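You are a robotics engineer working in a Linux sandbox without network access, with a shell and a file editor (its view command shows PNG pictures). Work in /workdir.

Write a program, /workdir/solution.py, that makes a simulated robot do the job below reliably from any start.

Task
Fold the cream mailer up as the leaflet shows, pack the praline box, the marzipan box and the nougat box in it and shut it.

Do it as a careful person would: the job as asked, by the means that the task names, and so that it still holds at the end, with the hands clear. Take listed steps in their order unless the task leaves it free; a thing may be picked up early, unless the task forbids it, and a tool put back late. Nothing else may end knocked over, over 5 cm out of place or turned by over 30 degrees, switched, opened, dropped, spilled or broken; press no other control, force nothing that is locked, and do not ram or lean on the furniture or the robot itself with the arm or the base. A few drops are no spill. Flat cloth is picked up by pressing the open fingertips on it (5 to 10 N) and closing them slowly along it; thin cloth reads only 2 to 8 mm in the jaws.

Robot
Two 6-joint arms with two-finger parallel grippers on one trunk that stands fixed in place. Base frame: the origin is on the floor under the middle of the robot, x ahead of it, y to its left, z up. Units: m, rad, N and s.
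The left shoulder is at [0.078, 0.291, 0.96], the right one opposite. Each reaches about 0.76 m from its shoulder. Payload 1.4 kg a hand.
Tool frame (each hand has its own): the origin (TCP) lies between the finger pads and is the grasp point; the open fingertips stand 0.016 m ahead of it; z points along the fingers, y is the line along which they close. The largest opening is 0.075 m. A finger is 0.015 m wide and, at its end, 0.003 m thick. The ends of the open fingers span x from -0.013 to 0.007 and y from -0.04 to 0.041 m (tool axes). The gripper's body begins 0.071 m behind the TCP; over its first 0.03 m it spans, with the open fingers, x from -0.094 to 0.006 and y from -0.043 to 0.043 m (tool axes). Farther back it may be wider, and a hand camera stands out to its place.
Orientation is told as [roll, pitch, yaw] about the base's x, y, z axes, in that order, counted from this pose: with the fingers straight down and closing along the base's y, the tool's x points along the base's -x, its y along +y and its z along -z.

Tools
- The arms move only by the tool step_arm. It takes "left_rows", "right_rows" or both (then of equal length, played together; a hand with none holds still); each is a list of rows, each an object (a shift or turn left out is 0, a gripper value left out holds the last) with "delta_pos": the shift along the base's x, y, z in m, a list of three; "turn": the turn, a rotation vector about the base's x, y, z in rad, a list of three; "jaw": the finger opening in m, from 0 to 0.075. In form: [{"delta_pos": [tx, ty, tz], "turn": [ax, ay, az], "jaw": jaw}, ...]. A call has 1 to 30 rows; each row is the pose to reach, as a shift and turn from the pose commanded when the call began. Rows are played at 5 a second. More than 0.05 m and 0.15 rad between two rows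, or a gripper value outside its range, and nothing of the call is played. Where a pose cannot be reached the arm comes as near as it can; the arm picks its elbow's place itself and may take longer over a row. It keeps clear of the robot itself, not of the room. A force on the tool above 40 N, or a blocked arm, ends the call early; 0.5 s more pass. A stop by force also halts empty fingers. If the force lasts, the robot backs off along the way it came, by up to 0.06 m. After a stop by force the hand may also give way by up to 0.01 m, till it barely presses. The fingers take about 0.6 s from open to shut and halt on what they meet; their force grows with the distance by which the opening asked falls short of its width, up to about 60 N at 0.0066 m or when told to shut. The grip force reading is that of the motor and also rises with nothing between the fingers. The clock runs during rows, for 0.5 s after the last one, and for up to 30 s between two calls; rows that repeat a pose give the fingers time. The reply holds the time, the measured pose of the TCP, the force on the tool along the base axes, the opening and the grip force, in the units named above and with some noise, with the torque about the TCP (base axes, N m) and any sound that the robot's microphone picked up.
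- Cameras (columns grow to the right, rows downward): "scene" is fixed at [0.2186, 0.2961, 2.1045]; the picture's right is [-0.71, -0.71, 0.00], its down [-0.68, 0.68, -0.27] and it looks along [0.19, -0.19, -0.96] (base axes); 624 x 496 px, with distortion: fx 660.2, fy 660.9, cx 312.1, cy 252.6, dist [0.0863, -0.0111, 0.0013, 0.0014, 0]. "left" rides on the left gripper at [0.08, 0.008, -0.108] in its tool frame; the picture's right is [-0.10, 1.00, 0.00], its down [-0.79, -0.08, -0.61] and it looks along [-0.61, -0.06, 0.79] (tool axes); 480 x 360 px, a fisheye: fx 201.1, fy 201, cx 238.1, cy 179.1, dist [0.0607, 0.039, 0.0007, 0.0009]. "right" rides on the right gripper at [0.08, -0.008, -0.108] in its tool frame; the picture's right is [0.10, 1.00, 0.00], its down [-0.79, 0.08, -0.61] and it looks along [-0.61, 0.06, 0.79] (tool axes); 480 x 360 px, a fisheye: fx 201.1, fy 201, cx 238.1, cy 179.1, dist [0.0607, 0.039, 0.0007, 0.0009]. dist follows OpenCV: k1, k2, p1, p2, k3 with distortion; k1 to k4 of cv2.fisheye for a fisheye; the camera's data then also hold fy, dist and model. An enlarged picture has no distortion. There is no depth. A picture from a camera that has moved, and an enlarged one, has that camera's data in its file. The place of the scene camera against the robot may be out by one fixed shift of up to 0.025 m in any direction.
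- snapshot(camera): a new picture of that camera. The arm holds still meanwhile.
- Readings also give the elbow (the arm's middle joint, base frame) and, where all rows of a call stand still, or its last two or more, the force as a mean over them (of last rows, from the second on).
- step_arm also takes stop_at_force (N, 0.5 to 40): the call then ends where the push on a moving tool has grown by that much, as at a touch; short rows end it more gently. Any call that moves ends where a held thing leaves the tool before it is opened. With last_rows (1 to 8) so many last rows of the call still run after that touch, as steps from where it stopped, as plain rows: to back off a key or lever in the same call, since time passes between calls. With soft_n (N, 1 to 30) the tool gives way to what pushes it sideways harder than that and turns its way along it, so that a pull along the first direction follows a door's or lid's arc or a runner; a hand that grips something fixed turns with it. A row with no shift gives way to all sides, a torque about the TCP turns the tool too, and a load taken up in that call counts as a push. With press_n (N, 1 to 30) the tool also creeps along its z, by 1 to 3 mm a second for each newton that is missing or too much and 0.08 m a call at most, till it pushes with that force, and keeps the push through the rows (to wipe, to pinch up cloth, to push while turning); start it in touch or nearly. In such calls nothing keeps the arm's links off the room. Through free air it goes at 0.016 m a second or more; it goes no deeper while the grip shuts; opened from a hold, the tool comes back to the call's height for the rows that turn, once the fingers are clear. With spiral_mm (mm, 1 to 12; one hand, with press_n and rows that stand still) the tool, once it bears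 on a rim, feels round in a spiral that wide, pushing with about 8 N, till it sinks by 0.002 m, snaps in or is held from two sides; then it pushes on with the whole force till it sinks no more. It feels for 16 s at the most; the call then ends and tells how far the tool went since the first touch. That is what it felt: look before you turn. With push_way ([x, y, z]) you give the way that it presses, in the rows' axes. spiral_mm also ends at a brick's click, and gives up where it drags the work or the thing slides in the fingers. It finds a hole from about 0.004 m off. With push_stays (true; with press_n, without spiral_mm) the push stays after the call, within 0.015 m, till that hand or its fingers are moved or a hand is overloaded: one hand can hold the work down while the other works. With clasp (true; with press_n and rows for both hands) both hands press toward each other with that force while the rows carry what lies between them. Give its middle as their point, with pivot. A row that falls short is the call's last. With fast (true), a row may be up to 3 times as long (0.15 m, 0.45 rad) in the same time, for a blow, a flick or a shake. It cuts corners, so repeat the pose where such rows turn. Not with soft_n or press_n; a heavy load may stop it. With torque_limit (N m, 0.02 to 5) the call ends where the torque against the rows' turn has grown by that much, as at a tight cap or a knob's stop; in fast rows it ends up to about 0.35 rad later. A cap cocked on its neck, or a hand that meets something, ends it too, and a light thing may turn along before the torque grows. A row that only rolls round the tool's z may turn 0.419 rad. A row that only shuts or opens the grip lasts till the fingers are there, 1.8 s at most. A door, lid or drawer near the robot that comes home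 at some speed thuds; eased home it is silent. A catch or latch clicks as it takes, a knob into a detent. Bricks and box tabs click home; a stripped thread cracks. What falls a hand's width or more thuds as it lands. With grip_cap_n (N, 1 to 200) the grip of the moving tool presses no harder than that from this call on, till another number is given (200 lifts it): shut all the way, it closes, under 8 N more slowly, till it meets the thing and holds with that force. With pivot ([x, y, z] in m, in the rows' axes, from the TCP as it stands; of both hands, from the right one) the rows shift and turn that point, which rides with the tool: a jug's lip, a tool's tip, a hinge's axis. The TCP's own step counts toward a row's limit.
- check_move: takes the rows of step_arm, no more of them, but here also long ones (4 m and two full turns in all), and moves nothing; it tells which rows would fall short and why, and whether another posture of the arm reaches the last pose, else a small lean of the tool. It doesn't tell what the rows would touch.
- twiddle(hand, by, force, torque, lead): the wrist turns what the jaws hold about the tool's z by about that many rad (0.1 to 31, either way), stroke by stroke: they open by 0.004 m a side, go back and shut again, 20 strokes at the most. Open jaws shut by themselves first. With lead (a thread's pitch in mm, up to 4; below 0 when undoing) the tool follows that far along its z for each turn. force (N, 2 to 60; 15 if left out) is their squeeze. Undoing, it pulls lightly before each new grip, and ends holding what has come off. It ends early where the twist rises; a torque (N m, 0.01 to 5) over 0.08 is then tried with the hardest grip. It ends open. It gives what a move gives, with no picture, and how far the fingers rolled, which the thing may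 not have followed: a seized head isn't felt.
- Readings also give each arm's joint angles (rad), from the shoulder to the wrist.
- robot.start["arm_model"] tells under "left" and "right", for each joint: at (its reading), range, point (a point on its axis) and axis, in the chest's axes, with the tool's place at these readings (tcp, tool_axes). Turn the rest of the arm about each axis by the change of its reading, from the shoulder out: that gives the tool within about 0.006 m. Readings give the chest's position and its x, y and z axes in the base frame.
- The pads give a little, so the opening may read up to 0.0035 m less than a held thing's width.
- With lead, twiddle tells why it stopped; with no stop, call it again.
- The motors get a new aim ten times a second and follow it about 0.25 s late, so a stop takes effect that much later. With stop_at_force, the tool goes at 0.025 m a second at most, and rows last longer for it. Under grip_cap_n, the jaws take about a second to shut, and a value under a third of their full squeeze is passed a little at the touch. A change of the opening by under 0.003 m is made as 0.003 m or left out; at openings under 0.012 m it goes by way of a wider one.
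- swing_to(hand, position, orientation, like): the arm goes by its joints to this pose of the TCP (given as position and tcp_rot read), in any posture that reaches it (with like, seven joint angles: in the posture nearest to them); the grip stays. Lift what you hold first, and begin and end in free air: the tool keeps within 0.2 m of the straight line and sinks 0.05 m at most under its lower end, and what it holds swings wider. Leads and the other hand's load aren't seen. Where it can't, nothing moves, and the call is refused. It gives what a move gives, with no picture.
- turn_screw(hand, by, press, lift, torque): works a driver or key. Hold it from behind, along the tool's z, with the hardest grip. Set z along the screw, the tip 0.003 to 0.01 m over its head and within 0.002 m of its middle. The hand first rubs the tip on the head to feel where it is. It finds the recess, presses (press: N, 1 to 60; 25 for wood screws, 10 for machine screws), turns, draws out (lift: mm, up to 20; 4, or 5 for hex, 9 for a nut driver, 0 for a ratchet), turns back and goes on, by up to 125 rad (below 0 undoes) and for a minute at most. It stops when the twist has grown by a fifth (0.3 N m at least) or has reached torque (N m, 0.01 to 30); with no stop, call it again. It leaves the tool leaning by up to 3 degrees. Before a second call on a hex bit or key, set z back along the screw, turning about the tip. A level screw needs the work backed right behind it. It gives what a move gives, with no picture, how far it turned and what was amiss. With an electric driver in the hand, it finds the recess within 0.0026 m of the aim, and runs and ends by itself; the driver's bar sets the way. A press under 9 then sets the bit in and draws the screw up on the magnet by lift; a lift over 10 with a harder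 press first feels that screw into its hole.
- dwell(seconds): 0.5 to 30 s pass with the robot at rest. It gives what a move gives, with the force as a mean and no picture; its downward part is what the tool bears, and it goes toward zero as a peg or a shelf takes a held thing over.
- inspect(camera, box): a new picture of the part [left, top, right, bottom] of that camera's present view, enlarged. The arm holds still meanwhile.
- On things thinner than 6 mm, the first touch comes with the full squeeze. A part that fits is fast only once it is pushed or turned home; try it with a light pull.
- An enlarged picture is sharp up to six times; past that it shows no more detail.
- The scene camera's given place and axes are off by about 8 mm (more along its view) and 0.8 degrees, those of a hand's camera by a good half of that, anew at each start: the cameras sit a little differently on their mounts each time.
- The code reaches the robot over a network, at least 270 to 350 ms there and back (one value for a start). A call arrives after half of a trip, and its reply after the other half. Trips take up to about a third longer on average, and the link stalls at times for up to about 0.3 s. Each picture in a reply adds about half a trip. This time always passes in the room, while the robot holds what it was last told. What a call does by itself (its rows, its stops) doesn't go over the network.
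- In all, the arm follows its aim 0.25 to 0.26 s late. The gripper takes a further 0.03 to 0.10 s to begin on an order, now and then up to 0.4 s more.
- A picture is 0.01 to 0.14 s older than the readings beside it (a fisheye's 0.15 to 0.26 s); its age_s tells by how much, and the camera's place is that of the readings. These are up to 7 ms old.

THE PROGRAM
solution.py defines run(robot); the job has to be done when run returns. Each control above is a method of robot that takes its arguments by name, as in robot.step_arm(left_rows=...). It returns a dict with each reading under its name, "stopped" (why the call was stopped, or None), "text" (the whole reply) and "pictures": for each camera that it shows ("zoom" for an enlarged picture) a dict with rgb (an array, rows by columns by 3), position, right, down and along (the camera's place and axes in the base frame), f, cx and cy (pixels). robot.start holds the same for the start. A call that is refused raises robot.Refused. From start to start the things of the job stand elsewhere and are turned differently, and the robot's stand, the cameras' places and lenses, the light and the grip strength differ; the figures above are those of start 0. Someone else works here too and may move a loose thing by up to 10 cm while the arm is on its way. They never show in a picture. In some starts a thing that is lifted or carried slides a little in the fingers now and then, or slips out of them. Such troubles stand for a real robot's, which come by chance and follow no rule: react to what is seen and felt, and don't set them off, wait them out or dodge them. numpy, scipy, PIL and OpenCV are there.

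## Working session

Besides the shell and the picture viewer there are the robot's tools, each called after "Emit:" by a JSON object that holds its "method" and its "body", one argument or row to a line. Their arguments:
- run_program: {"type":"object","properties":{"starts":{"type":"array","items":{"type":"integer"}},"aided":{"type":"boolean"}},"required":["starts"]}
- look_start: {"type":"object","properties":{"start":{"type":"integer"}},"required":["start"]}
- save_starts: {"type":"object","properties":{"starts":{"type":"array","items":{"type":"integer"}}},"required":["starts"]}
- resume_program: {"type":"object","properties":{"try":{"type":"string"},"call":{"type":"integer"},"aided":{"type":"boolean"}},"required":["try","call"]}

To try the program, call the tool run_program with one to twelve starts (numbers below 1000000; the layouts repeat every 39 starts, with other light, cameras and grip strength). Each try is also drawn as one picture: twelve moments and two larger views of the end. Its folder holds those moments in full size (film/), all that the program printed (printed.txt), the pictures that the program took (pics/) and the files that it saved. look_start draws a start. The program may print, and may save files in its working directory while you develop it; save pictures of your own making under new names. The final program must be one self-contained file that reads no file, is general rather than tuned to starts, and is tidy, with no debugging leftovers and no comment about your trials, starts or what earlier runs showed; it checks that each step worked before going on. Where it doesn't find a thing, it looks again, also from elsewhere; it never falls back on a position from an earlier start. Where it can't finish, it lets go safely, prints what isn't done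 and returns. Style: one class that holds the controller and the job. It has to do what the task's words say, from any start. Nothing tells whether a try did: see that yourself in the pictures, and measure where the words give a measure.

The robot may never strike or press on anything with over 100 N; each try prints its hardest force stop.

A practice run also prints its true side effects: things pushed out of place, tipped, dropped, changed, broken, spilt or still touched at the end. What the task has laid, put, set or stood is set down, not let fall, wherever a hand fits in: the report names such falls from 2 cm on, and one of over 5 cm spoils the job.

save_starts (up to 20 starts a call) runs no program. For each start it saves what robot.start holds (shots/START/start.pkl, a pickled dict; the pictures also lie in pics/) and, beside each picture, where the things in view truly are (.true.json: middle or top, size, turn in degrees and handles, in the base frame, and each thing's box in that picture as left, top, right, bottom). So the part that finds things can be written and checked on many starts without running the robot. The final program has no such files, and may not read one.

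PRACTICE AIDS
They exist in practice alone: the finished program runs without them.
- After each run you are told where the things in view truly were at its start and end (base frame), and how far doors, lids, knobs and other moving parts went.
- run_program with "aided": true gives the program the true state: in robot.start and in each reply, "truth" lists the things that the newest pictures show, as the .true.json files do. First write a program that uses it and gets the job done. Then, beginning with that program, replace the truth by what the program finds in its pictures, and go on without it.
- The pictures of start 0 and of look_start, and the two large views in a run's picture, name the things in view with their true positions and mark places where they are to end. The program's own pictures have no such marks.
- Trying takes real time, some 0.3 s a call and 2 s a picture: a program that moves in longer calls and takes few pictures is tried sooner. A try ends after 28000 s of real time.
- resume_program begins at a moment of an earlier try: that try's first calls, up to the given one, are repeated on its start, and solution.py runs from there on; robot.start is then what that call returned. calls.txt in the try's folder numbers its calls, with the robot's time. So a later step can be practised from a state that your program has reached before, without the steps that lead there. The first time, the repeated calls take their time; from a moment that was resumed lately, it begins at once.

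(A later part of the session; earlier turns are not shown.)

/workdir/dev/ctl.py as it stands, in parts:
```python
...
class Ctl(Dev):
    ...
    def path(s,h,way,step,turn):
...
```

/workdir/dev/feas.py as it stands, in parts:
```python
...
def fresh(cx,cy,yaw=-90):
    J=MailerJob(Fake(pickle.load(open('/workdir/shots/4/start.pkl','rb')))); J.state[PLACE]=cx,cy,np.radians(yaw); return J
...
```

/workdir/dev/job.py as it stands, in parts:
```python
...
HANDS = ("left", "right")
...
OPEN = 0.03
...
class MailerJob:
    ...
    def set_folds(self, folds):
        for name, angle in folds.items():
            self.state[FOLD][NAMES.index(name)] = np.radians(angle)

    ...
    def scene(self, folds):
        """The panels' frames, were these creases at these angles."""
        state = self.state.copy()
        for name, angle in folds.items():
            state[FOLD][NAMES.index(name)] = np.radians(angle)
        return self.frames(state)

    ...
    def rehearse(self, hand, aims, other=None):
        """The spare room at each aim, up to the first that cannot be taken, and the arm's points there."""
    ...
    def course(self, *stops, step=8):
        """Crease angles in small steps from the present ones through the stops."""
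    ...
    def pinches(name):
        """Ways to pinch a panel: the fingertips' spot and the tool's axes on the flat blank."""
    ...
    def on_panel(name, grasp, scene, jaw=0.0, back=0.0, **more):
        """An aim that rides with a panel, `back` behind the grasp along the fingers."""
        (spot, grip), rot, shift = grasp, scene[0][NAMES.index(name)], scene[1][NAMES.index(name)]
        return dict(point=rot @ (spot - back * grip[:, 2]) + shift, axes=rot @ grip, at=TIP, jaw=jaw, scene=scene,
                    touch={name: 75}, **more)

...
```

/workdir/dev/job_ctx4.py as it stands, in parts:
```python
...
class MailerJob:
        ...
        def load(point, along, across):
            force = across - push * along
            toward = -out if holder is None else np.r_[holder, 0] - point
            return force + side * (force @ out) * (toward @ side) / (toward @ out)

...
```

```bash
cd /workdir; cat dev/exp.py; cat dev/dry.py; cat dev/feas.py dev/log.py dev/ang.py dev/replay.py
```

```text
import sys, pickle, time, glob
sys.path.insert(0,'/workdir/dev')
from job import *
import job
np.set_printoptions(precision=1,suppress=True,linewidth=170)
def short(n): return ''.join(w[0] for w in n.replace('cream mailer','').split()).upper() if n!='cream mailer' else 'M'
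def jobname(n): return n.replace('cream mailer ','').replace('wall top','top').replace(' wall','').replace('lid wing','wing').replace(' flap','')
g=lambda v:','.join(f'{x:.0f}' for x in v)
class Proxy:
    def __init__(s,robot,J): s._r=robot; s._J=J; s.start=robot.start; s.Refused=robot.Refused
    def __getattr__(s,name):
        def call(**kw):
            J=s._J; J.calls+=1; r=getattr(s._r,name)(**kw); J.take(r)
            with open('log.pkl','ab') as f: pickle.dump(dict(call=J.calls,name=name,reply={k:v for k,v in r.items() if k!='pictures'},state=J.state.copy(),cov=J.cov.astype(np.float32) if name=='snapshot' else None,lens=J.lens,sent=dict(J.sent),last=dict(J.last),T=dict(J.T),reading={k:v for k,v in J.reading.items() if k not in('pictures','text','truth','arm_model')},tag=J.tag,all={k:v for k,v in J.__dict__.items() if k not in('robot','reading')}|dict(reading={k:v for k,v in J.reading.items() if k!='pictures'})),f)
            return r
        return call
class X(MailerJob):
    dry=False
    def draw(s,*a): pass
    def __init__(s,robot,resume=None):
        s.calls=0; s.T={}; s.tag=''
        if isinstance(resume,tuple):
            d=glob.glob(f'/workdir/runs/{resume[0]}_*')[0]; e=[e for e in readlog(d+'/log.pkl') if e['call']==resume[1]][0]
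            s.fill(robot); s.__dict__.update(e['all']); s.robot=Proxy(robot,s)
            if e['name'] not in('snapshot','inspect'): s.reading=e['reply']
        elif resume:
            s.fill(robot); s.__dict__.update(pickle.load(open(resume,'rb'))); s.robot=Proxy(robot,s)
        else:
            super().__init__(Proxy(robot,s)); s.take(robot.start)
    def fill(s,robot):
        MailerJob.__init__(s,type('R',(),dict(start=pickle.load(open('/workdir/shots/12/start.pkl','rb')))))
    def true_place(s):
        m=s.T['cream mailer']; return np.r_[m['centre'][:2],np.radians(m['yaw'])]
    def glance(s,h):
        s.snap(h); s.cheat()
    def cheat(s):
        if s.dry: return
        if not hasattr(s,'offset'): s.offset=s.state[PLACE]-s.true_place()
        s.use_truth()
        if 'cream mailer' in s.fresh: s.state[PLACE]=s.true_place()+s.offset
    def look(s,tag='look'):
        for h in HANDS: s.park(h)
        for h in HANDS: s.glance(h)
        if not s.dry: print(f'#{s.calls}',tag,f"{s.reading['clock']:.0f}s",s.truth())
    def peak(s,h,name,folds): s.show([h],f'peak {g(folds.values())}')
    def take(s,r):
        s.fresh={t['name'] for t in r.get('truth',[])}
        s.T.update({t['name']:t for t in r.get('truth',[])})
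    def mark(s,name):
        s.tag=name; d={k:v for k,v in s.__dict__.items() if k!='robot'}; d['reading']={k:v for k,v in s.reading.items() if k!='pictures'}
        pickle.dump(d,open(f'{name}.pkl','wb')); print(f'[{name} call {s.calls}]')
    def truth(s):
        m=s.T.get('cream mailer')
        return ((f"{m['centre'][0]*1000:.0f},{m['centre'][1]*1000:.0f},{m['yaw']:.0f}"+(f" tilt{m['tilt']}" if m['tilt'] else '')) if m else '')+' '+' '.join(f"{short(n)}={t['now']:.0f}{'' if n in s.fresh else '?'}" for n,t in s.T.items() if 'now' in t and abs(t['now'])>1.4)
    def show(s,hands=HANDS,tag=''):
        L=s.reading; o=f"{tag} {L['clock']:.0f}s"
        for h in hands:
            p,R=s.pose(h); at=s.last[h]['at']; pd,Rd=s.true_pose(h,s.last[h]['q'])
            o+=f" {h[0]}={g(s.local(p+R@at))} e={g((p+R@at-pd-Rd@at)@s.basis()*1000)} r={np.degrees(np.linalg.norm(turn_of(R@Rd.T))):.0f} F={','.join(f'{x:.1f}' for x in s.force(h)@s.basis())} w={L[h+'_width']*1000:.0f}"
        ex=[l for l in L['text'].split('\n') if l and not l.startswith(('left_','right_','left joints','right joints','clock','chest'))]
        print(f'#{s.calls}',o,L['stopped'] or '',ex or '','|',s.truth())
    def go(s,left=None,right=None,tag='',quiet=False,free=False,**kw):
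        ways={h:(w if isinstance(w,list) else [w]) for h,w in(('left',left),('right',right)) if w is not None}
        ok=s.travel(ways,**kw) if free else s.move(ways,**kw)
        if not quiet or not ok: s.show(ways,tag)
        return ok
    def st(s,h,aims,tag='',**kw):
        ok=s.steer(h,aims,**kw); s.show([h],tag+f' trim{g(s.trim[h]*1000)}'); return ok
    def use_truth(s):
        for n,t in s.T.items():
            if 'now' in t and n in s.fresh and jobname(n) in NAMES: s.state[FOLD.start+NAMES.index(jobname(n))]=np.radians(t['now'])
    def zoom(s,p,half):
        if not hasattr(s,'scene'): s.scene={k:v for k,v in s.snap('scene').items() if k not in('rgb','smooth')}
        c=s.scene; P=s.world(np.array(p,float)); u=project(c,P); r=half/1000/np.linalg.norm(P-c['place'])*c['f']
        s.robot.inspect(camera='scene',box=[int(max(0,u[0]-r)),int(max(0,u[1]-r*.8)),int(min(623,u[0]+r)),int(min(495,u[1]+r*.8))])
def base(p,yaw=0,pitch=0,roll=0,**kw):
    return dict(point=np.array(p,float),axes=Rotation.from_euler('zyx',[yaw,pitch,roll],degrees=True).as_matrix()@DOWNWARD,**kw)
def readlog(f):
    out=[]
    with open(f,'rb') as h:
        while True:
            try: out.append(pickle.load(h))
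            except EOFError: return out

def desc(J,name,p):
    if not p: return 'NONE'
    h,gr,hold,path=p; o=h[0]
    for f in (path[0],path[-1]):
        a=J.on_panel(name,gr,J.scene(f)); z=-a['axes'][:,2]@J.basis(); o+=f" [{g(f.values())}] up={g(z*100)}"
    return o+f" hold {g(J.local(hold['point'])[:2])} lean {np.degrees(np.arccos(-hold['axes'][2,2])):.0f}"
import sys, os, pickle, types, runpy
sys.path.insert(0,'/workdir/dev')
import exp, job
from exp import *
from scipy.spatial import cKDTree
from plot import Plot, save
def cloud(w):
    F=[]
    for z in np.r_[16:-30:-3,-30:-65:-6]:
        xs=np.interp(z,[-54,-49,-40,-21,16],[-96,-75,-57,-39,-7]); t=np.interp(z,[-64,-50,-40,-11,16],[24,22,18.6,6.6,2])
        for x in np.linspace(xs,6.5,max(3,int((6.5-xs)/5))):
            for s in(1,-1): F+=[(x,s*w/2,z),(x,s*(w/2+t),z)]
    B=[(x,y,z) for x in np.linspace(-96,6,14) for y in np.linspace(-43,43,12) for z in(-58,-72,-85) if z!=-72 or abs(y)>42 or x in(-96,6)]
    B+=[(-44+29*np.cos(a),29*np.sin(a),z) for a in np.arange(0,6.28,.3) for z in np.arange(-85,-200,-8)]
    B+=[(x,y,-125) for x in np.arange(-15,75,6) for y in(-7,7)]+[(85+x,y,-115+z) for x in(-16,0,16) for y in(-22,0,22) for z in(-16,0,16)]
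    return np.array(F+B)/1000
def panel_cloud(k):
    uv=np.stack(np.meshgrid(np.arange(-230,230,3.),np.arange(-130,290,3.)),-1).reshape(-1,2)/1000; uv=uv[covered(MASKS[k],uv)]; return np.c_[uv,0*uv[:,0]]
PC=[panel_cloud(k) for k in range(len(NAMES))]
def body(J,h,row):
    p,R=J.true_pose(h,row['q']); C=cloud(row['jaw']*1000); pts=J.forward(h,row['q'])[2]
    arm=np.concatenate([np.linspace(pts[i],pts[i+1],8) for i in(1,2,3)]); return p+C@R.T,C,arm
SHOTS=[]
def draw(J,title=''):
    rots,shifts=J.frames(); P=[Plot(-260,260,-10,300,400,gx=50,title=title+' u-z'),Plot(-220,300,-10,300,400,gx=50,title='v-z'),Plot(-260,260,-150,160,400,gx=50,title='u-v')]; ax=[[0,2],[1,2],[0,1]]
    for p,a in zip(P,ax):
        for k,n in enumerate(NAMES): p.line(J.local(np.c_[np.array(PANELS[n][3])/1000,np.zeros(len(PANELS[n][3]))]@rots[k].T+shifts[k])[:,a],6,True)
        for i,h in enumerate(HANDS):
            W,_,arm=body(J,h,J.last[h]); p.dots(J.local(W)[:,a],i,.6); p.line(J.local(arm)[:,a],i,t=2)
    SHOTS.extend(P); save(SHOTS[-15:],3)
class Fake:
    class Refused(Exception): pass
    def __init__(s,start): s.start=start; s.clock=0
    def reply(s):
        J=s.J; r=dict(clock=s.clock,stopped=None,text='')
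        for h in HANDS:
            q=J.last[h]['q']; p,R=J.forward(h,q)[:2]
            r.update({h+'_position':p,h+'_tcp_rot':Rotation.from_matrix(R@DOWNWARD).as_euler('xyz'),h+'_joint angles':np.insert(q,2,0),h+'_width':max(J.jaw[h],0.002),h+'_ft_force':np.zeros(3),h+'_wrist_torque':np.zeros(3),h+'_grip_force':0})
        return r
    def step_arm(s,**kw):
        for h in HANDS:
            rows=kw.get(h+'_rows')
            if rows:
                P=np.array([[0,0,0]]+[r['delta_pos'] for r in rows]); Q=Rotation.from_rotvec([[0,0,0]]+[r['turn'] for r in rows])
                a=np.linalg.norm(np.diff(P,axis=0),axis=1).max(); b=(Q[1:]*Q[:-1].inv()).magnitude().max(); n=len(rows)
                if a>0.048 or b>0.145: print('   !! ROW TOO LONG',h,round(a,3),round(b,3))
        s.clock+=n*.2+.85; return s.reply()
    def dwell(s,seconds): s.clock+=seconds; return s.reply()
def install(start):
    L=pickle.load(open('/workdir/dev/layouts.pkl','rb'))[start%39]; m=L['cream mailer']; st=pickle.load(open(f'/workdir/shots/{start%39}/start.pkl','rb')); F=Fake(st)
    init=X.__init__
    def new(s,robot,resume=None):
        init(s,robot,resume); s.robot=F; F.J=s; s.dry=True; F.clock=0
        if not resume: s.state[PLACE]=*m['centre'][:2],np.radians(m['yaw']); s.T=dict(L)
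    X.__init__=new
    def snap(s,c): F.clock+=.6; return dict(hand=c)
    X.snap=snap; X.track=lambda s,*a,**k:1.0; X.seat_camera=X.track; X.zoom=X.use_truth=lambda s,*a,**k:None; X.search_blank=lambda s,v:(1.0,s.state[PLACE].copy())
    X.mark=lambda s,n:print(f'[{n}] {F.clock:.0f}s'); X.draw=draw; X.show=lambda s,*a:None
    move=X.move
    def checked(s,ways,pace=30,trimmed=False,**kw):
        plans={h:s.plan(h,a,pace) for h,a in ways.items()}; n=max(map(len,plans.values())); worst={}; state=s.state.copy()
        def note(k,d,i):
            if d<worst.get(k,(1e9,))[0]: worst[k]=(d,i)
        for i in range(1,n):
            rows={h:plans[h][min(i,len(plans[h])-1)] if h in plans else s.last[h] for h in HANDS}
            for h in plans:
                for name,a in rows[h].get('folds',{}).items(): state[FOLD.start+NAMES.index(name)]=np.radians(a)
            rots,shifts=s.frames(state); B={h:body(s,h,rows[h]) for h in HANDS}
            Cm={h:body(s,h,dict(rows[h],q=s.inverse(h,*s.command(h,rows[h]),rows[h]['q'])[0])) if np.abs(rows[h]['load']).max()>3 else B[h] for h in HANDS}
            note('cmd hands',cKDTree(Cm['left'][0]).query(Cm['right'][0])[0].min()*1000-10,i)
            note('hands',cKDTree(B['left'][0]).query(B['right'][0])[0].min()*1000-20,i)
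            note('arms',min(cKDTree(B['left'][2]).query(B['right'][2])[0].min()-0.08,cKDTree(B['left'][2]).query(B['right'][0])[0].min()-.04,cKDTree(B['right'][2]).query(B['left'][0])[0].min()-.04)*1000-20,i)
            for h in HANDS:
                W,C,arm=B[h]; far=C[:,2]<-0.006; T=cKDTree(W[far])
                if h in plans:
                    note(h+' table',(W[far,2].min()-TABLE)*1000-8,i); lim=s.chain[h]['limits']; d=np.minimum(rows[h]['q']-lim[:,0],lim[:,1]-rows[h]['q']); d[2]-=.15; note(f'{h} joint{d.argmin()}',d.min()*100-6,i)
                    low=W[W[:,2]<0.93]
                    if len(low): note(h+' platform',(low[:,0].min()-0.14)*1000,i)
                for k,name in enumerate(NAMES):
                    if not any(name in a.get('touch',{}) for a in ways.get(h,[])) and (h in plans): note(f'{h}~{name}',T.query(PC[k]@rots[k].T+shifts[k],distance_upper_bound=.02)[0].min()*1000-5,i)
        bad={k:v for k,v in worst.items() if v[0]<0}
        if bad:
            fr=[f for f in __import__('traceback').extract_stack() if f.name not in('go','st','steer','travel','checked','<module>','_run_code','run_path','_run_module_code')][-2:]
            print('  ',' '.join(f'{f.name}:{f.lineno}' for f in fr),f'({n-1} rows)',', '.join(f'{k} {d:.0f}@{i}' for k,(d,i) in bad.items()))
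        return move(s,ways,pace,trimmed,**kw)
    X.move=checked
    return F
if __name__=='__main__':
    F=install(int(sys.argv[1]) if len(sys.argv)>1 else 4); os.makedirs('/tmp/dry',exist_ok=True); os.chdir('/tmp/dry')
    runpy.run_path('/workdir/solution.py')['run'](F); print('dry time',round(F.clock))
import sys; sys.path.insert(0,'/workdir/dev')
import dry
from dry import *
def fresh(cx,cy,yaw=-90):
    J=MailerJob(Fake(pickle.load(open('/workdir/shots/4/start.pkl','rb')))); J.state[PLACE]=cx,cy,np.radians(yaw); return J
def joints(J,h,aims):
    lim=J.chain[h]['limits']; wide=lim.copy(); wide[3]=-4,4; wide[5]=-5,5; wide[4]=0.11,3.03; J.chain[h]['limits']=wide
    q=J.chain[h]['rest']; axes=None; Q=[]
    for a in aims:
        axes=a.get('axes',axes); p=a['point']-axes@a['at']
        for guess in (q,J.chain[h]['rest'],J.chain[h]['rest']+[0,0,0,-1,0,1.5],J.chain[h]['rest']+[0,0,0,0,0,-1.5]):
            r,miss=J.inverse(h,p,axes,guess); r[[3,5]]=(r[[3,5]]+np.pi)%(2*np.pi)-np.pi
            if miss<1e-3: break
        q=r; Q.append(np.r_[np.degrees(q),miss*1000])
    J.chain[h]['limits']=lim; return np.array(Q)
def margin(J,h,aims):
    Q=joints(J,h,aims); lim=np.degrees(J.chain[h]['limits']); d=np.minimum(Q[:,:6]-lim[:,0],lim[:,1]-Q[:,:6]); d[:,2]-=9; d[Q[:,6]>1,2]=-Q[Q[:,6]>1,6]
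    i,j=np.unravel_index(d.argmin(),d.shape); low=xm=1e9; axes=None
    for a in aims:
        axes=a.get('axes',axes); p=a['point']-axes@a['at']; C=cloud(a.get('jaw',0.003)*1000); W=p+C@axes.T; low=min(low,(W[C[:,2]<-.006,2].min()-TABLE)*1000); xm=min(xm,W[:,0].min())
    return f'{d.min():.0f}(j{j}@{i}) t{low:.0f} x{xm:.2f}'
import sys; sys.path.insert(0,'/workdir/dev')
from replay import *
# usage: log.py run first last [pics]
d,L=load(sys.argv[1]); a,b=int(sys.argv[2]),int(sys.argv[3]); ims=[]; hands=[h for h in HANDS if h[0] in (sys.argv[4] if len(sys.argv)>4 else 'lr')]
for e in L:
    if not a<=e['call']<=b: continue
    J=job_at(d,e,X); J.fresh=set(e['T'])
    if e['name']=='step_arm':
        J.reading=dict(J.reading,**e['reply']); o=''
        for h in hands:
            p,R=J.pose(h); q=J.read_joints(h); qs=J.inverse(h,*e['sent'][h],q)[0]; at=e['last'][h]['at']; pd,Rd=J.true_pose(h,e['last'][h]['q'])
            Lv=J.leverage(h,dict(q=q,at=at)); F=np.linalg.lstsq(Lv[:,:3]/np.sqrt(STIFFNESS)[:,None],(qs-q)*np.sqrt(STIFFNESS),rcond=None)[0]@J.basis()
            o+=f" {h[0]}={g(J.local(p+R@at))} aim={g(J.local(pd+Rd@at))} F={F.round(1)} w={J.reading[h+'_width']*1000:.0f}"
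        print(e['call'],o,J.truth())
    elif e['name']=='snapshot' and e['cam'] in HANDS:
        v=J.make_view(e['cam'],picture(e)); ims.append(overlay(J,v,2,title=str(e['call'])))
    elif e['name']=='inspect': ims.append(np.ascontiguousarray(picture(e)['rgb'])); cv2.putText(ims[-1],str(e['call']),(4,14),0,.5,(255,255,0),1,cv2.LINE_AA)
if ims: sheet(ims,min(3,len(ims)),560)
import sys; sys.path.insert(0,'/workdir/dev')
from replay import *
d,L=load(sys.argv[1]); a,b=int(sys.argv[2]),int(sys.argv[3]); t=0
for e in L:
    t=e['reply'].get('clock',t)
    if a<=e['call']<=b:
        T=e['reply'].get('truth',[]); print(e['call'],e['name'][:4],f'{t:.1f}',' '.join(f"{short(x['name'])}={x['now']:.1f}" for x in T if abs(x.get('now',0))>1),end=' | ')
import sys,json; sys.path.insert(0,'/workdir/dev')
from exp import *
from PIL import Image
def load(run):
    """log entries; snapshots get 'pic' (dict) and 'file'"""
    d=glob.glob(f'/workdir/runs/{run}*')[0]; L=readlog(d+'/log.pkl'); files=[f for f in sorted(glob.glob(d+'/pics/*.png')) if not f.split('/')[-1].startswith('000')]
    shots=[e for e in L if e['name'] in('snapshot','inspect')]; files=files[len(files)-len(shots):]
    for e,f in zip(shots,files):
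        e['file']=f; e['cam']=f[:-4].split('_')[-1]
    return d,L
def picture(e):
    p=json.load(open(e['file'][:-4]+'.json')); p['rgb']=np.array(Image.open(e['file']).convert('RGB')); return p
def job_at(d,e,cls=MailerJob):
    J=cls.__new__(cls); J.__dict__.update(e['all'] if 'all' in e else pickle.load(open(sorted(glob.glob(d+'/*.pkl')+glob.glob('/workdir/runs/*_'+d.split('_')[-1]+'/*.pkl'),key=lambda f:'log.pkl' in f)[0],'rb')))
    J.state=e['state'].copy(); J.lens=e['lens']; J.last=e['last']; J.reading=e['reading']; J.T=e['T']
    if e['cov'] is not None: J.cov=e['cov'].astype(float)
    return J
def overlay(J,v,scale=2,box=None,title='',state=None,extra=()):
    im=cv2.resize(v['rgb'],None,fx=scale,fy=scale,interpolation=cv2.INTER_CUBIC); rots,shifts=J.frames(state)
    pts=J.edge_points(rots,shifts,v['place'])[0]; met=J.crossings(rots,shifts,v['place'],pts); met[EDGE_PANEL,np.arange(len(pts))]=np.inf; vis=met.min(0)>.99
    def dot(P,c):
        for x,y in (project(v,P)+.5)*scale-.5:
            if 0<=x<im.shape[1] and 0<=y<im.shape[0]: cv2.circle(im,(int(x*16),int(y*16)),14,c,-1,cv2.LINE_AA,4)
    dot(pts[vis],(255,0,0))
    if v.get('hand'):
        h=v['hand']; R=v['axes']@J.lens[h][1].T; p=v['place']-R@J.lens[h][0]; w=v['jaw']*500
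        F=np.array([(6.5,s*(w+np.interp(z,(-40,-11,16),(18.6,6.6,1.9))),z) for s in(1,-1) for z in range(16,-41,-4)])/1000; dot(p+F@R.T,(0,255,0))
    for P,c in extra: dot(P,c)
    if box: im=im[box[1]*scale:box[3]*scale,box[0]*scale:box[2]*scale]
    im=np.ascontiguousarray(im); cv2.putText(im,title,(4,14),0,.5,(255,255,0),1,cv2.LINE_AA); return im
def sheet(ims,cols,w=None):
    if w: ims=[cv2.resize(i,(w,int(i.shape[0]*w/i.shape[1])),interpolation=cv2.INTER_AREA) for i in ims]
    H=max(i.shape[0] for i in ims); W=max(i.shape[1] for i in ims); o=np.zeros((H*-(-len(ims)//cols),W*cols,3),np.uint8)
    for k,i in enumerate(ims): o[k//cols*H:k//cols*H+i.shape[0],k%cols*W:k%cols*W+i.shape[1]]=i
    Image.fromarray(o).save('/tmp/m.png')
```

```bash
cd /workdir; cat runs/021_start12/solution.py; echo ------; cat runs/029_start12/solution.py; echo -----; cat runs/032_start12/solution.py; echo ----; cat solution.py; ls runs | tail -20; ls start0/pics
```

```text
import sys, re; sys.path.insert(0,'/workdir/dev')
from exp import *
def cal(J):
    A=J.attitude
    J.go(base([0.35,0.2,0.96],0,0,swing=True),base([0.3,-0.35,0.98],swing=True),quiet=True,free=True)
    V=[J.snap('left')]; sc,J.state[PLACE]=J.search_blank(V[0])
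    x,y,_=J.state[PLACE]
    for p,yaw,pitch,roll in(((0.03,0.03,0.85),-45,0,-10),((0.02,0,0.82),0,-25,15),((0.0,-0.03,0.84),30,5,0)):
        J.go(base(np.array(p)+[x,y,0],yaw,pitch,roll,swing=True),quiet=True,free=True); V.append(J.snap('left'))
    o=[J.seat_camera('left',V)]+[J.track([v],(24,16,10,6,4,2.5,2)) for v in V]
    J.go(J.aim((-60,0,90),A(-80,-10,-20),swing=True),quiet=True,free=True); o.append(J.track([J.snap('left')]))
    J.go(J.aim((-170,0,120),A(0,-10,-10),swing=True),quiet=True,free=True)
    V=[]
    for p,ax in(((90,0,110),A(0,20,-15)),((90,-20,80),A(80,20,-15)),((110,70,70),A(0,50,-15)),((130,60,60),A(10,15,-20))):
        J.go(right=J.aim(p,ax,75,swing=True),quiet=True,free=True); V.append(J.snap('right'))
    o+=[J.seat_camera('right',V)]+[J.track([v],(24,16,10,6,4,2.5,2)) for v in V]
    print(np.round(o,2)*100,J.state[PLACE]*[1000,1000,57.3],J.truth(),J.lag['left']*1000,J.lag['right']*1000)
def run(robot):
    J=X(robot); A=J.attitude
    cal(J); J.mark('cal')
    come,work,leave=J.edge_lift((85,82),(1,0),52.2,A(0,16,-28),65,'right back ear',6,1.5)
    H=A(-60,-20,-5)
    J.go([J.aim((-35,82,60),H,0,swing=True)]+J.hold("left",(-35,82),H),come,tag='hold')
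    J.go(right=work[:2],tag='edge'); J.st('right',work[2:8],tries=0); J.st('right',work[8:],trimmed=True); J.go(right=leave)
    J.use_truth(); J.snap('right')
    H=A(-88,-10,-24); G=A(0,56,-10)
    J.go([J.aim((-35,82,40)),J.aim((-10,-3,40),H)]+J.hold('left',(-10,-3),H),[J.aim((165,92,50),G,0)],tag='floor'); J.snap('left'); J.snap('right')
    J.mark('ear')
    J.st('right',[J.aim((140,92,9),pace=10)],'low'); J.go(right=J.aim((98,92,4),pace=6),tag='under',trimmed=True); J.snap('right')
    def way(b0,b1):
        W=[]
        for b in np.arange(b0+5,b1+1,5):
            rot,shift=J.panel('back',{'back':b})
            p=rot@(np.interp(b,(0,10,30),(98,92,77)),np.interp(b,(30,60),(92,96)),np.interp(b,(0,10,30,90),(3,0,-9,-8)))+shift
            W.append(J.aim(p,A(0,np.interp(b,(20,60),(56,74)),-10),force=rot@(0,0,3.5),folds={'back':b}))
        return W
    for b0,b1 in((0,15),(15,35),(35,60),(60,90)):
        J.st('right',way(b0,b1),str(b1),tries=0,trimmed=b0>0); J.zoom((60,80,50),150); J.snap('left')
    J.go(right=[dict(a,load=np.zeros(6)) for a in way(50,80)[::-1]]+[J.aim((170,95,60),folds={'back':68})],tag='back'); J.snap('right')
    P=A(20,25,-45)
    J.go(right=[J.aim((170,0,80),P),J.aim((115,-10,70))],tag='front'); J.use_truth(); J.snap('right'); J.zoom((60,80,50),150)
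    J.mark('wall')
    W=[J.on_panel('right back ear',np.array([124,84,4.]),np.eye(3),{'right back ear':e}) for e in(75,60,45,30,15,0,-15,-28)]
    for w in W: del w['axes']
    W[0]['folds']=W[1]['folds']={}
    J.st('right',W[:6],'flat'); J.st('right',W[6:],'neg',trimmed=True); J.draw(); J.zoom((60,80,50),150); J.snap('right')
    J.go(right=[J.aim((135,20,50),folds={'right back ear':0}),J.aim((190,40,70),A(0,60,-15)),J.aim((160,95,45),A(0,70,-10))],tag='round'); J.snap('right')
    J.st('right',way(50,110),'over',chunk=4); J.draw(); J.zoom((60,80,50),150); J.snap('left')
    J.go(right=[dict(a,load=np.zeros(6)) for a in way(70,100)[::-1]]+[J.aim((170,85,60),folds={'back':88})],tag='back')
    J.go(right=J.aim((170,0,120),A(0,25,-15),30),tag='rest'); J.use_truth(); J.snap('right'); J.zoom((40,80,60),200)
    J.mark('back')
------
import sys, re; sys.path.insert(0,'/workdir/dev')
from exp import *
def bend(J,name,*stops,least=None,hands=HANDS):
    p=J.plan_bend(hands,name,J.course(*stops),least); print(name,desc(J,name,p))
    if p: J.bend(name,p); J.look()
    return p
def run(robot):
    J=X(robot,'/workdir/runs/021_start12/cal.pkl'); A=J.attitude; E='left back ear'; J.cheat()
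    J.look()
    ax=J.within_reach('left',(-140,84,0),A(0,-14,-10)); W=J.lift_aims(E,84,ax,9)
    B=[J.body('left',J.reach('left',a['point']-a['axes']@a['at'],a['axes'],J.chain['left']['rest']),.05) for a in W[::4]+J.tip_up_aims(E,84,ax)]
    H=J.find_hold('right',B,[J.scene({})],[(60,84),(40,84),(72,84)],'back'); print(J.local(H['point']),np.degrees(np.arccos(-H['axes'][2,2])))
    J.press('right',H,18); J.go_to('left',W[0]); J.glance('left'); W=J.lift_aims(E,84,ax,9)
    J.go(W[:4],tag='edge'); J.go(W[4:-2],tag='50'); J.go(W[-2:],tag='off'); J.glance('left')
    if not J.dry and J.fold(E)<14: return
    W=J.tip_up_aims(E,84,ax); J.st('left',W[:2],'low'); J.go(W[2:6],trimmed=True,tag='up'); J.go(W[6:],quiet=True)
    if J.dry: J.set_folds({E:80})
    J.let_go('right',H); J.look(); J.mark('ear')
    bend(J,E,{'back':88},least=6); J.mark('s1')
    bend(J,E,{'back':88},least=5); J.mark('s2')
-----
import sys, re; sys.path.insert(0,'/workdir/dev')
from exp import *
def bend(J,name,*stops,least=None,hands=HANDS):
    p=J.plan_bend(hands,name,J.course(*stops),least); print(name,desc(J,name,p))
    if p: J.bend(name,p); J.look()
    return p
def run(robot):
    J=X(robot,('029',27)); A=J.attitude; E='left back ear'; J.cheat()
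    ax=J.within_reach('left',(-140,84,0),A(0,-14,-10))
    p,R=J.true_pose('right',J.last['right']['q']); H=dict(point=p+R@TIP,axes=R)
    J.lift_by_edge('left',E,ax,8); J.glance('left'); print(J.truth())
    if not J.dry and J.fold(E)<14: return
    W=J.tip_up_aims(E,ax); J.st('left',W[:2],'low'); J.go(W[2:6],trimmed=True,tag='up'); J.go(W[6:],quiet=True)
    if J.dry: J.set_folds({E:80})
    J.let_go('right',H); J.look(); J.mark('ear')
    bend(J,E,{'back':88},least=6); J.mark('s1')
    bend(J,E,{'back':88},least=5); J.mark('s2')
----
import sys, re, time; sys.path.insert(0,'/workdir/dev')
from exp import *
def run(robot):
    J=X(robot,('034',80)); E='left back ear'; h='left'; A=J.attitude
    def at(e,off=4.,r=36):
        rots,shifts=J.scene({E:e}); k=NAMES.index(E)
        return dict(point=rots[k]@np.array([-85-r,84,-off])/1000+shifts[k],axes=J.basis()@A(0,-42,-15),at=TIP,jaw=0.,folds={})
    J.go([at(e) for e in (120,127,132)],tag='peak',trimmed=True)
    for wait in(1,2,3):
        t=time.time()
        for i in range(wait): J.robot.dwell(seconds=30)
        print('wall time',round(time.time()-t))
        J.go([at(e) for e in np.arange(132,49,-10)],tag='REST',pace=12)
        J.go([at(e) for e in np.arange(62,136,8)],tag='peak',pace=12)
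016_start4
017_start4
018_start4
019_start4
020_start12
021_start12
022_start12
023_start12
024_start12
025_start12
026_start12
027_start12
028_start12
029_start12
030_start12
031_start12
032_start12
033_start12
034_start12
035_start12
000_left.json
000_left.png
000_right.json
000_right.png
000_scene.json
000_scene.png
```

```bash
cd /workdir
cat dev/layouts.py; python3 - <<'E'
import pickle,numpy as np
L=pickle.load(open('/workdir/dev/layouts.pkl','rb'))
print(L[0].keys())
for k,v in L[0].items():
    if 'now' not in v: print(k,v)
E
```

```text
import sys; sys.path.insert(0,'/workdir/dev')
from lib import *
import glob, pickle
names={}
L={}
for s in range(39):
    T={}
    for f in glob.glob(f'/workdir/shots/{s}/pics/*.true.json'):
        d=json.load(open(f))
        for t in (d if isinstance(d,list) else d.get('things',d)): T[t['name']]=t; names[t['name']]=names.get(t['name'],0)+1
    L[s]=T
pickle.dump(L,open('/workdir/dev/layouts.pkl','wb'))
print(names)
tiles=[]
for s in range(39):
    c=loadpic(f'/workdir/shots/{s}/pics/000_scene.png')
    xs=np.linspace(1.0,0.05,190); ys=np.linspace(0.7,-0.6,260)
    X,Y=np.meshgrid(xs,ys,indexing='ij'); P=np.c_[X.ravel(),Y.ravel(),np.full(X.size,0.72)]
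    u=project(c,P).astype(np.float32); u[(P-c['position'])@c['along']<0.3*np.linalg.norm(P-c['position'],axis=1)]=-9
    im=cv2.remap(cv2.GaussianBlur(c['rgb'],(0,0),0.8),u.reshape(190,260,2),None,cv2.INTER_LINEAR)
    for x in (0.2,0.4,0.6,0.8):
        for y in (-0.4,-0.2,0,0.2,0.4): cv2.circle(im,(int((0.7-y)*200),int((1-x)*200)),1,(0,255,255),-1)
    cv2.putText(im,str(s),(3,14),0,0.5,(255,255,0),1); tiles.append(im)
tiles.append(tiles[0]*0)
cv2.imwrite('/tmp/lay1.png',np.vstack([np.hstack(tiles[i:i+5]) for i in range(0,20,5)])[:,:,::-1])
cv2.imwrite('/tmp/lay2.png',np.vstack([np.hstack(tiles[i:i+5]) for i in range(20,40,5)])[:,:,::-1])
dict_keys(['cream mailer', 'praline box', 'cream mailer inside', 'marzipan box', 'nougat box', 'cream mailer right front ear', 'cream mailer front wall', 'cream mailer right outer wall', 'cream mailer right wall top', 'cream mailer right inner wall', 'cream mailer left front ear', 'cream mailer right back ear', 'cream mailer left outer wall', 'cream mailer back wall', 'cream mailer left wall top', 'treats board'])
cream mailer {'name': 'cream mailer', 'centre': [0.488, 0.235, 0.721], 'size': [0.176, 0.108, 0.003], 'yaw': -97.0, 'tilt': 0, 'foot_top_z': [0.72, 0.723], 'box': [247, 149, 324, 190]}
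praline box {'name': 'praline box', 'centre': [0.468, -0.24, 0.739], 'size': [0.04, 0.074, 0.019], 'yaw': 34.0, 'tilt': 0, 'foot_top_z': [0.73, 0.749], 'box': [100, 176, 122, 201]}
cream mailer inside {'name': 'cream mailer inside', 'top': [0.492, 0.234, 0.723], 'size': [0.132, 0.081], 'yaw': -97.0}
marzipan box {'name': 'marzipan box', 'centre': [0.532, -0.196, 0.738], 'size': [0.04, 0.076, 0.017], 'yaw': 34.0, 'tilt': 0, 'foot_top_z': [0.73, 0.747], 'box': [121, 192, 146, 216]}
nougat box {'name': 'nougat box', 'centre': [0.597, -0.153, 0.738], 'size': [0.038, 0.072, 0.017], 'yaw': 34.0, 'tilt': 0, 'foot_top_z': [0.73, 0.747]}
treats board {'name': 'treats board', 'centre': [0.532, -0.196, 0.725], 'size': [0.24, 0.14, 0.01], 'yaw': 34.0, 'tilt': 0, 'foot_top_z': [0.72, 0.73], 'box': [94, 161, 157, 220]}
```

```bash
cd /workdir; cp dev/job.py dev/job_ctx5.py; cat > /tmp/f1.py <<'E'
import sys; sys.path.insert(0,'/workdir/dev')
from feas import *
from multiprocessing import Pool
def best(J,h,name,path):
    scenes=[J.scene(f) for f in path]; out=(0,0,None)
    for gr in J.pinches(name):
        aims=[J.on_panel(name,gr,scenes[0],OPEN,b) for b in(0,.022,.045)]
        sp,_=J.rehearse(h,aims+[J.on_panel(name,gr,s,.003) for s in scenes])
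        if len(sp)>3 and (len(sp)-3,min(sp))>out[:2]: out=(len(sp)-3,min(sp),gr)
    return out
def job(a):
    cx,cy,yaw=a; o=f'{cx} {cy} {yaw}:'
    for h in HANDS:
        E=h+' back ear'; W=h+' wing'; o+=f' | {h[0]}'
        for e,t0 in((45,0),(35,22),(35,40)):
            J=fresh(cx,cy,yaw); J.set_folds({E:e,'back':t0}); p=J.course({'back':90},step=6); n,_,gr=best(J,h,E,p); o+=f" e{t0}>{p[n-1]['back']:.0f}" if n else f' e{t0}>-'
        for t0 in(30,42,55,75):
            J=fresh(cx,cy,yaw); J.set_folds({E:25,'back':t0}); p=J.course({'back':100,'lid':0},{'back':162,'lid':-62},step=10); n,_,gr=best(J,h,W,p); o+=f" w{t0}>{p[n-1]['back']:.0f}" if n else f' w{t0}>-'
    return o
with Pool(2) as P:
    for o in P.imap(job,[(cx,cy,yaw) for yaw in(-75,-90,-105) for cx in(.31,.35) for cy in(.14,.2,.28)]): print(o,flush=True)
E
time OMP_NUM_THREADS=1 python3 /tmp/f1.py
```

```text
0.31 0.14 -75: | l e0>60 e22>73 e40>73 w30>- w42>- w55>- w75>162 | r e0>48 e22>67 e40>90 w30>- w42>- w55>- w75>162
0.31 0.2 -75: | l e0>60 e22>73 e40>73 w30>- w42>- w55>- w75>162 | r e0>48 e22>67 e40>90 w30>- w42>- w55>135 w75>162
0.31 0.28 -75: | l e0>42 e22>67 e40>73 w30>- w42>- w55>- w75>162 | r e0>30 e22>50 e40>68 w30>- w42>- w55>135 w75>162
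0.35 0.14 -75: | l e0>66 e22>84 e40>84 w30>- w42>- w55>- w75>162 | r e0>48 e22>67 e40>90 w30>- w42>- w55>- w75>162
0.35 0.2 -75: | l e0>72 e22>90 e40>90 w30>- w42>- w55>- w75>162 | r e0>42 e22>62 e40>79 w30>- w42>- w55>- w75>162
0.35 0.28 -75: | l e0>48 e22>67 e40>90 w30>- w42>- w55>- w75>- | r e0>30 e22>45 e40>68 w30>- w42>- w55>- w75>162
0.31 0.14 -90: | l e0>72 e22>79 e40>90 w30>- w42>- w55>- w75>162 | r e0>72 e22>90 e40>90 w30>- w42>71 w55>162 w75>162
0.31 0.2 -90: | l e0>48 e22>67 e40>90 w30>- w42>- w55>- w75>162 | r e0>72 e22>90 e40>90 w30>- w42>162 w55>162 w75>162
0.31 0.28 -90: | l e0>48 e22>45 e40>79 w30>- w42>- w55>- w75>- | r e0>66 e22>90 e40>90 w30>162 w42>162 w55>162 w75>162
0.35 0.14 -90: | l e0>48 e22>67 e40>90 w30>- w42>- w55>- w75>- | r e0>72 e22>90 e40>90 w30>- w42>81 w55>162 w75>162
0.35 0.2 -90: | l e0>48 e22>67 e40>90 w30>- w42>- w55>- w75>- | r e0>66 e22>90 e40>90 w30>- w42>162 w55>162 w75>162
0.35 0.28 -90: | l e0>30 e22>39 e40>68 w30>- w42>- w55>- w75>- | r e0>48 e22>67 e40>90 w30>- w42>162 w55>162 w75>162
0.31 0.14 -105: | l e0>48 e22>50 e40>90 w30>- w42>- w55>- w75>- | r e0>60 e22>73 e40>73 w30>162 w42>162 w55>162 w75>162
0.31 0.2 -105: | l e0>48 e22>45 e40>79 w30>- w42>- w55>- w75>- | r e0>60 e22>73 e40>73 w30>162 w42>162 w55>162 w75>162
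0.31 0.28 -105: | l e0>30 e22>- e40>- w30>- w42>- w55>- w75>- | r e0>60 e22>73 e40>73 w30>162 w42>162 w55>162 w75>162
0.35 0.14 -105: | l e0>48 e22>45 e40>79 w30>- w42>- w55>- w75>- | r e0>90 e22>90 e40>90 w30>162 w42>162 w55>162 w75>162
0.35 0.2 -105: | l e0>30 e22>33 e40>68 w30>- w42>- w55>- w75>- | r e0>90 e22>90 e40>90 w30>162 w42>162 w55>162 w75>162
0.35 0.28 -105: | l e0>30 e22>- e40>- w30>- w42>- w55>- w75>- | r e0>78 e22>90 e40>90 w30>162 w42>162 w55>162 w75>162
real	0m48.932s
user	1m35.109s
sys	0m0.189s
```

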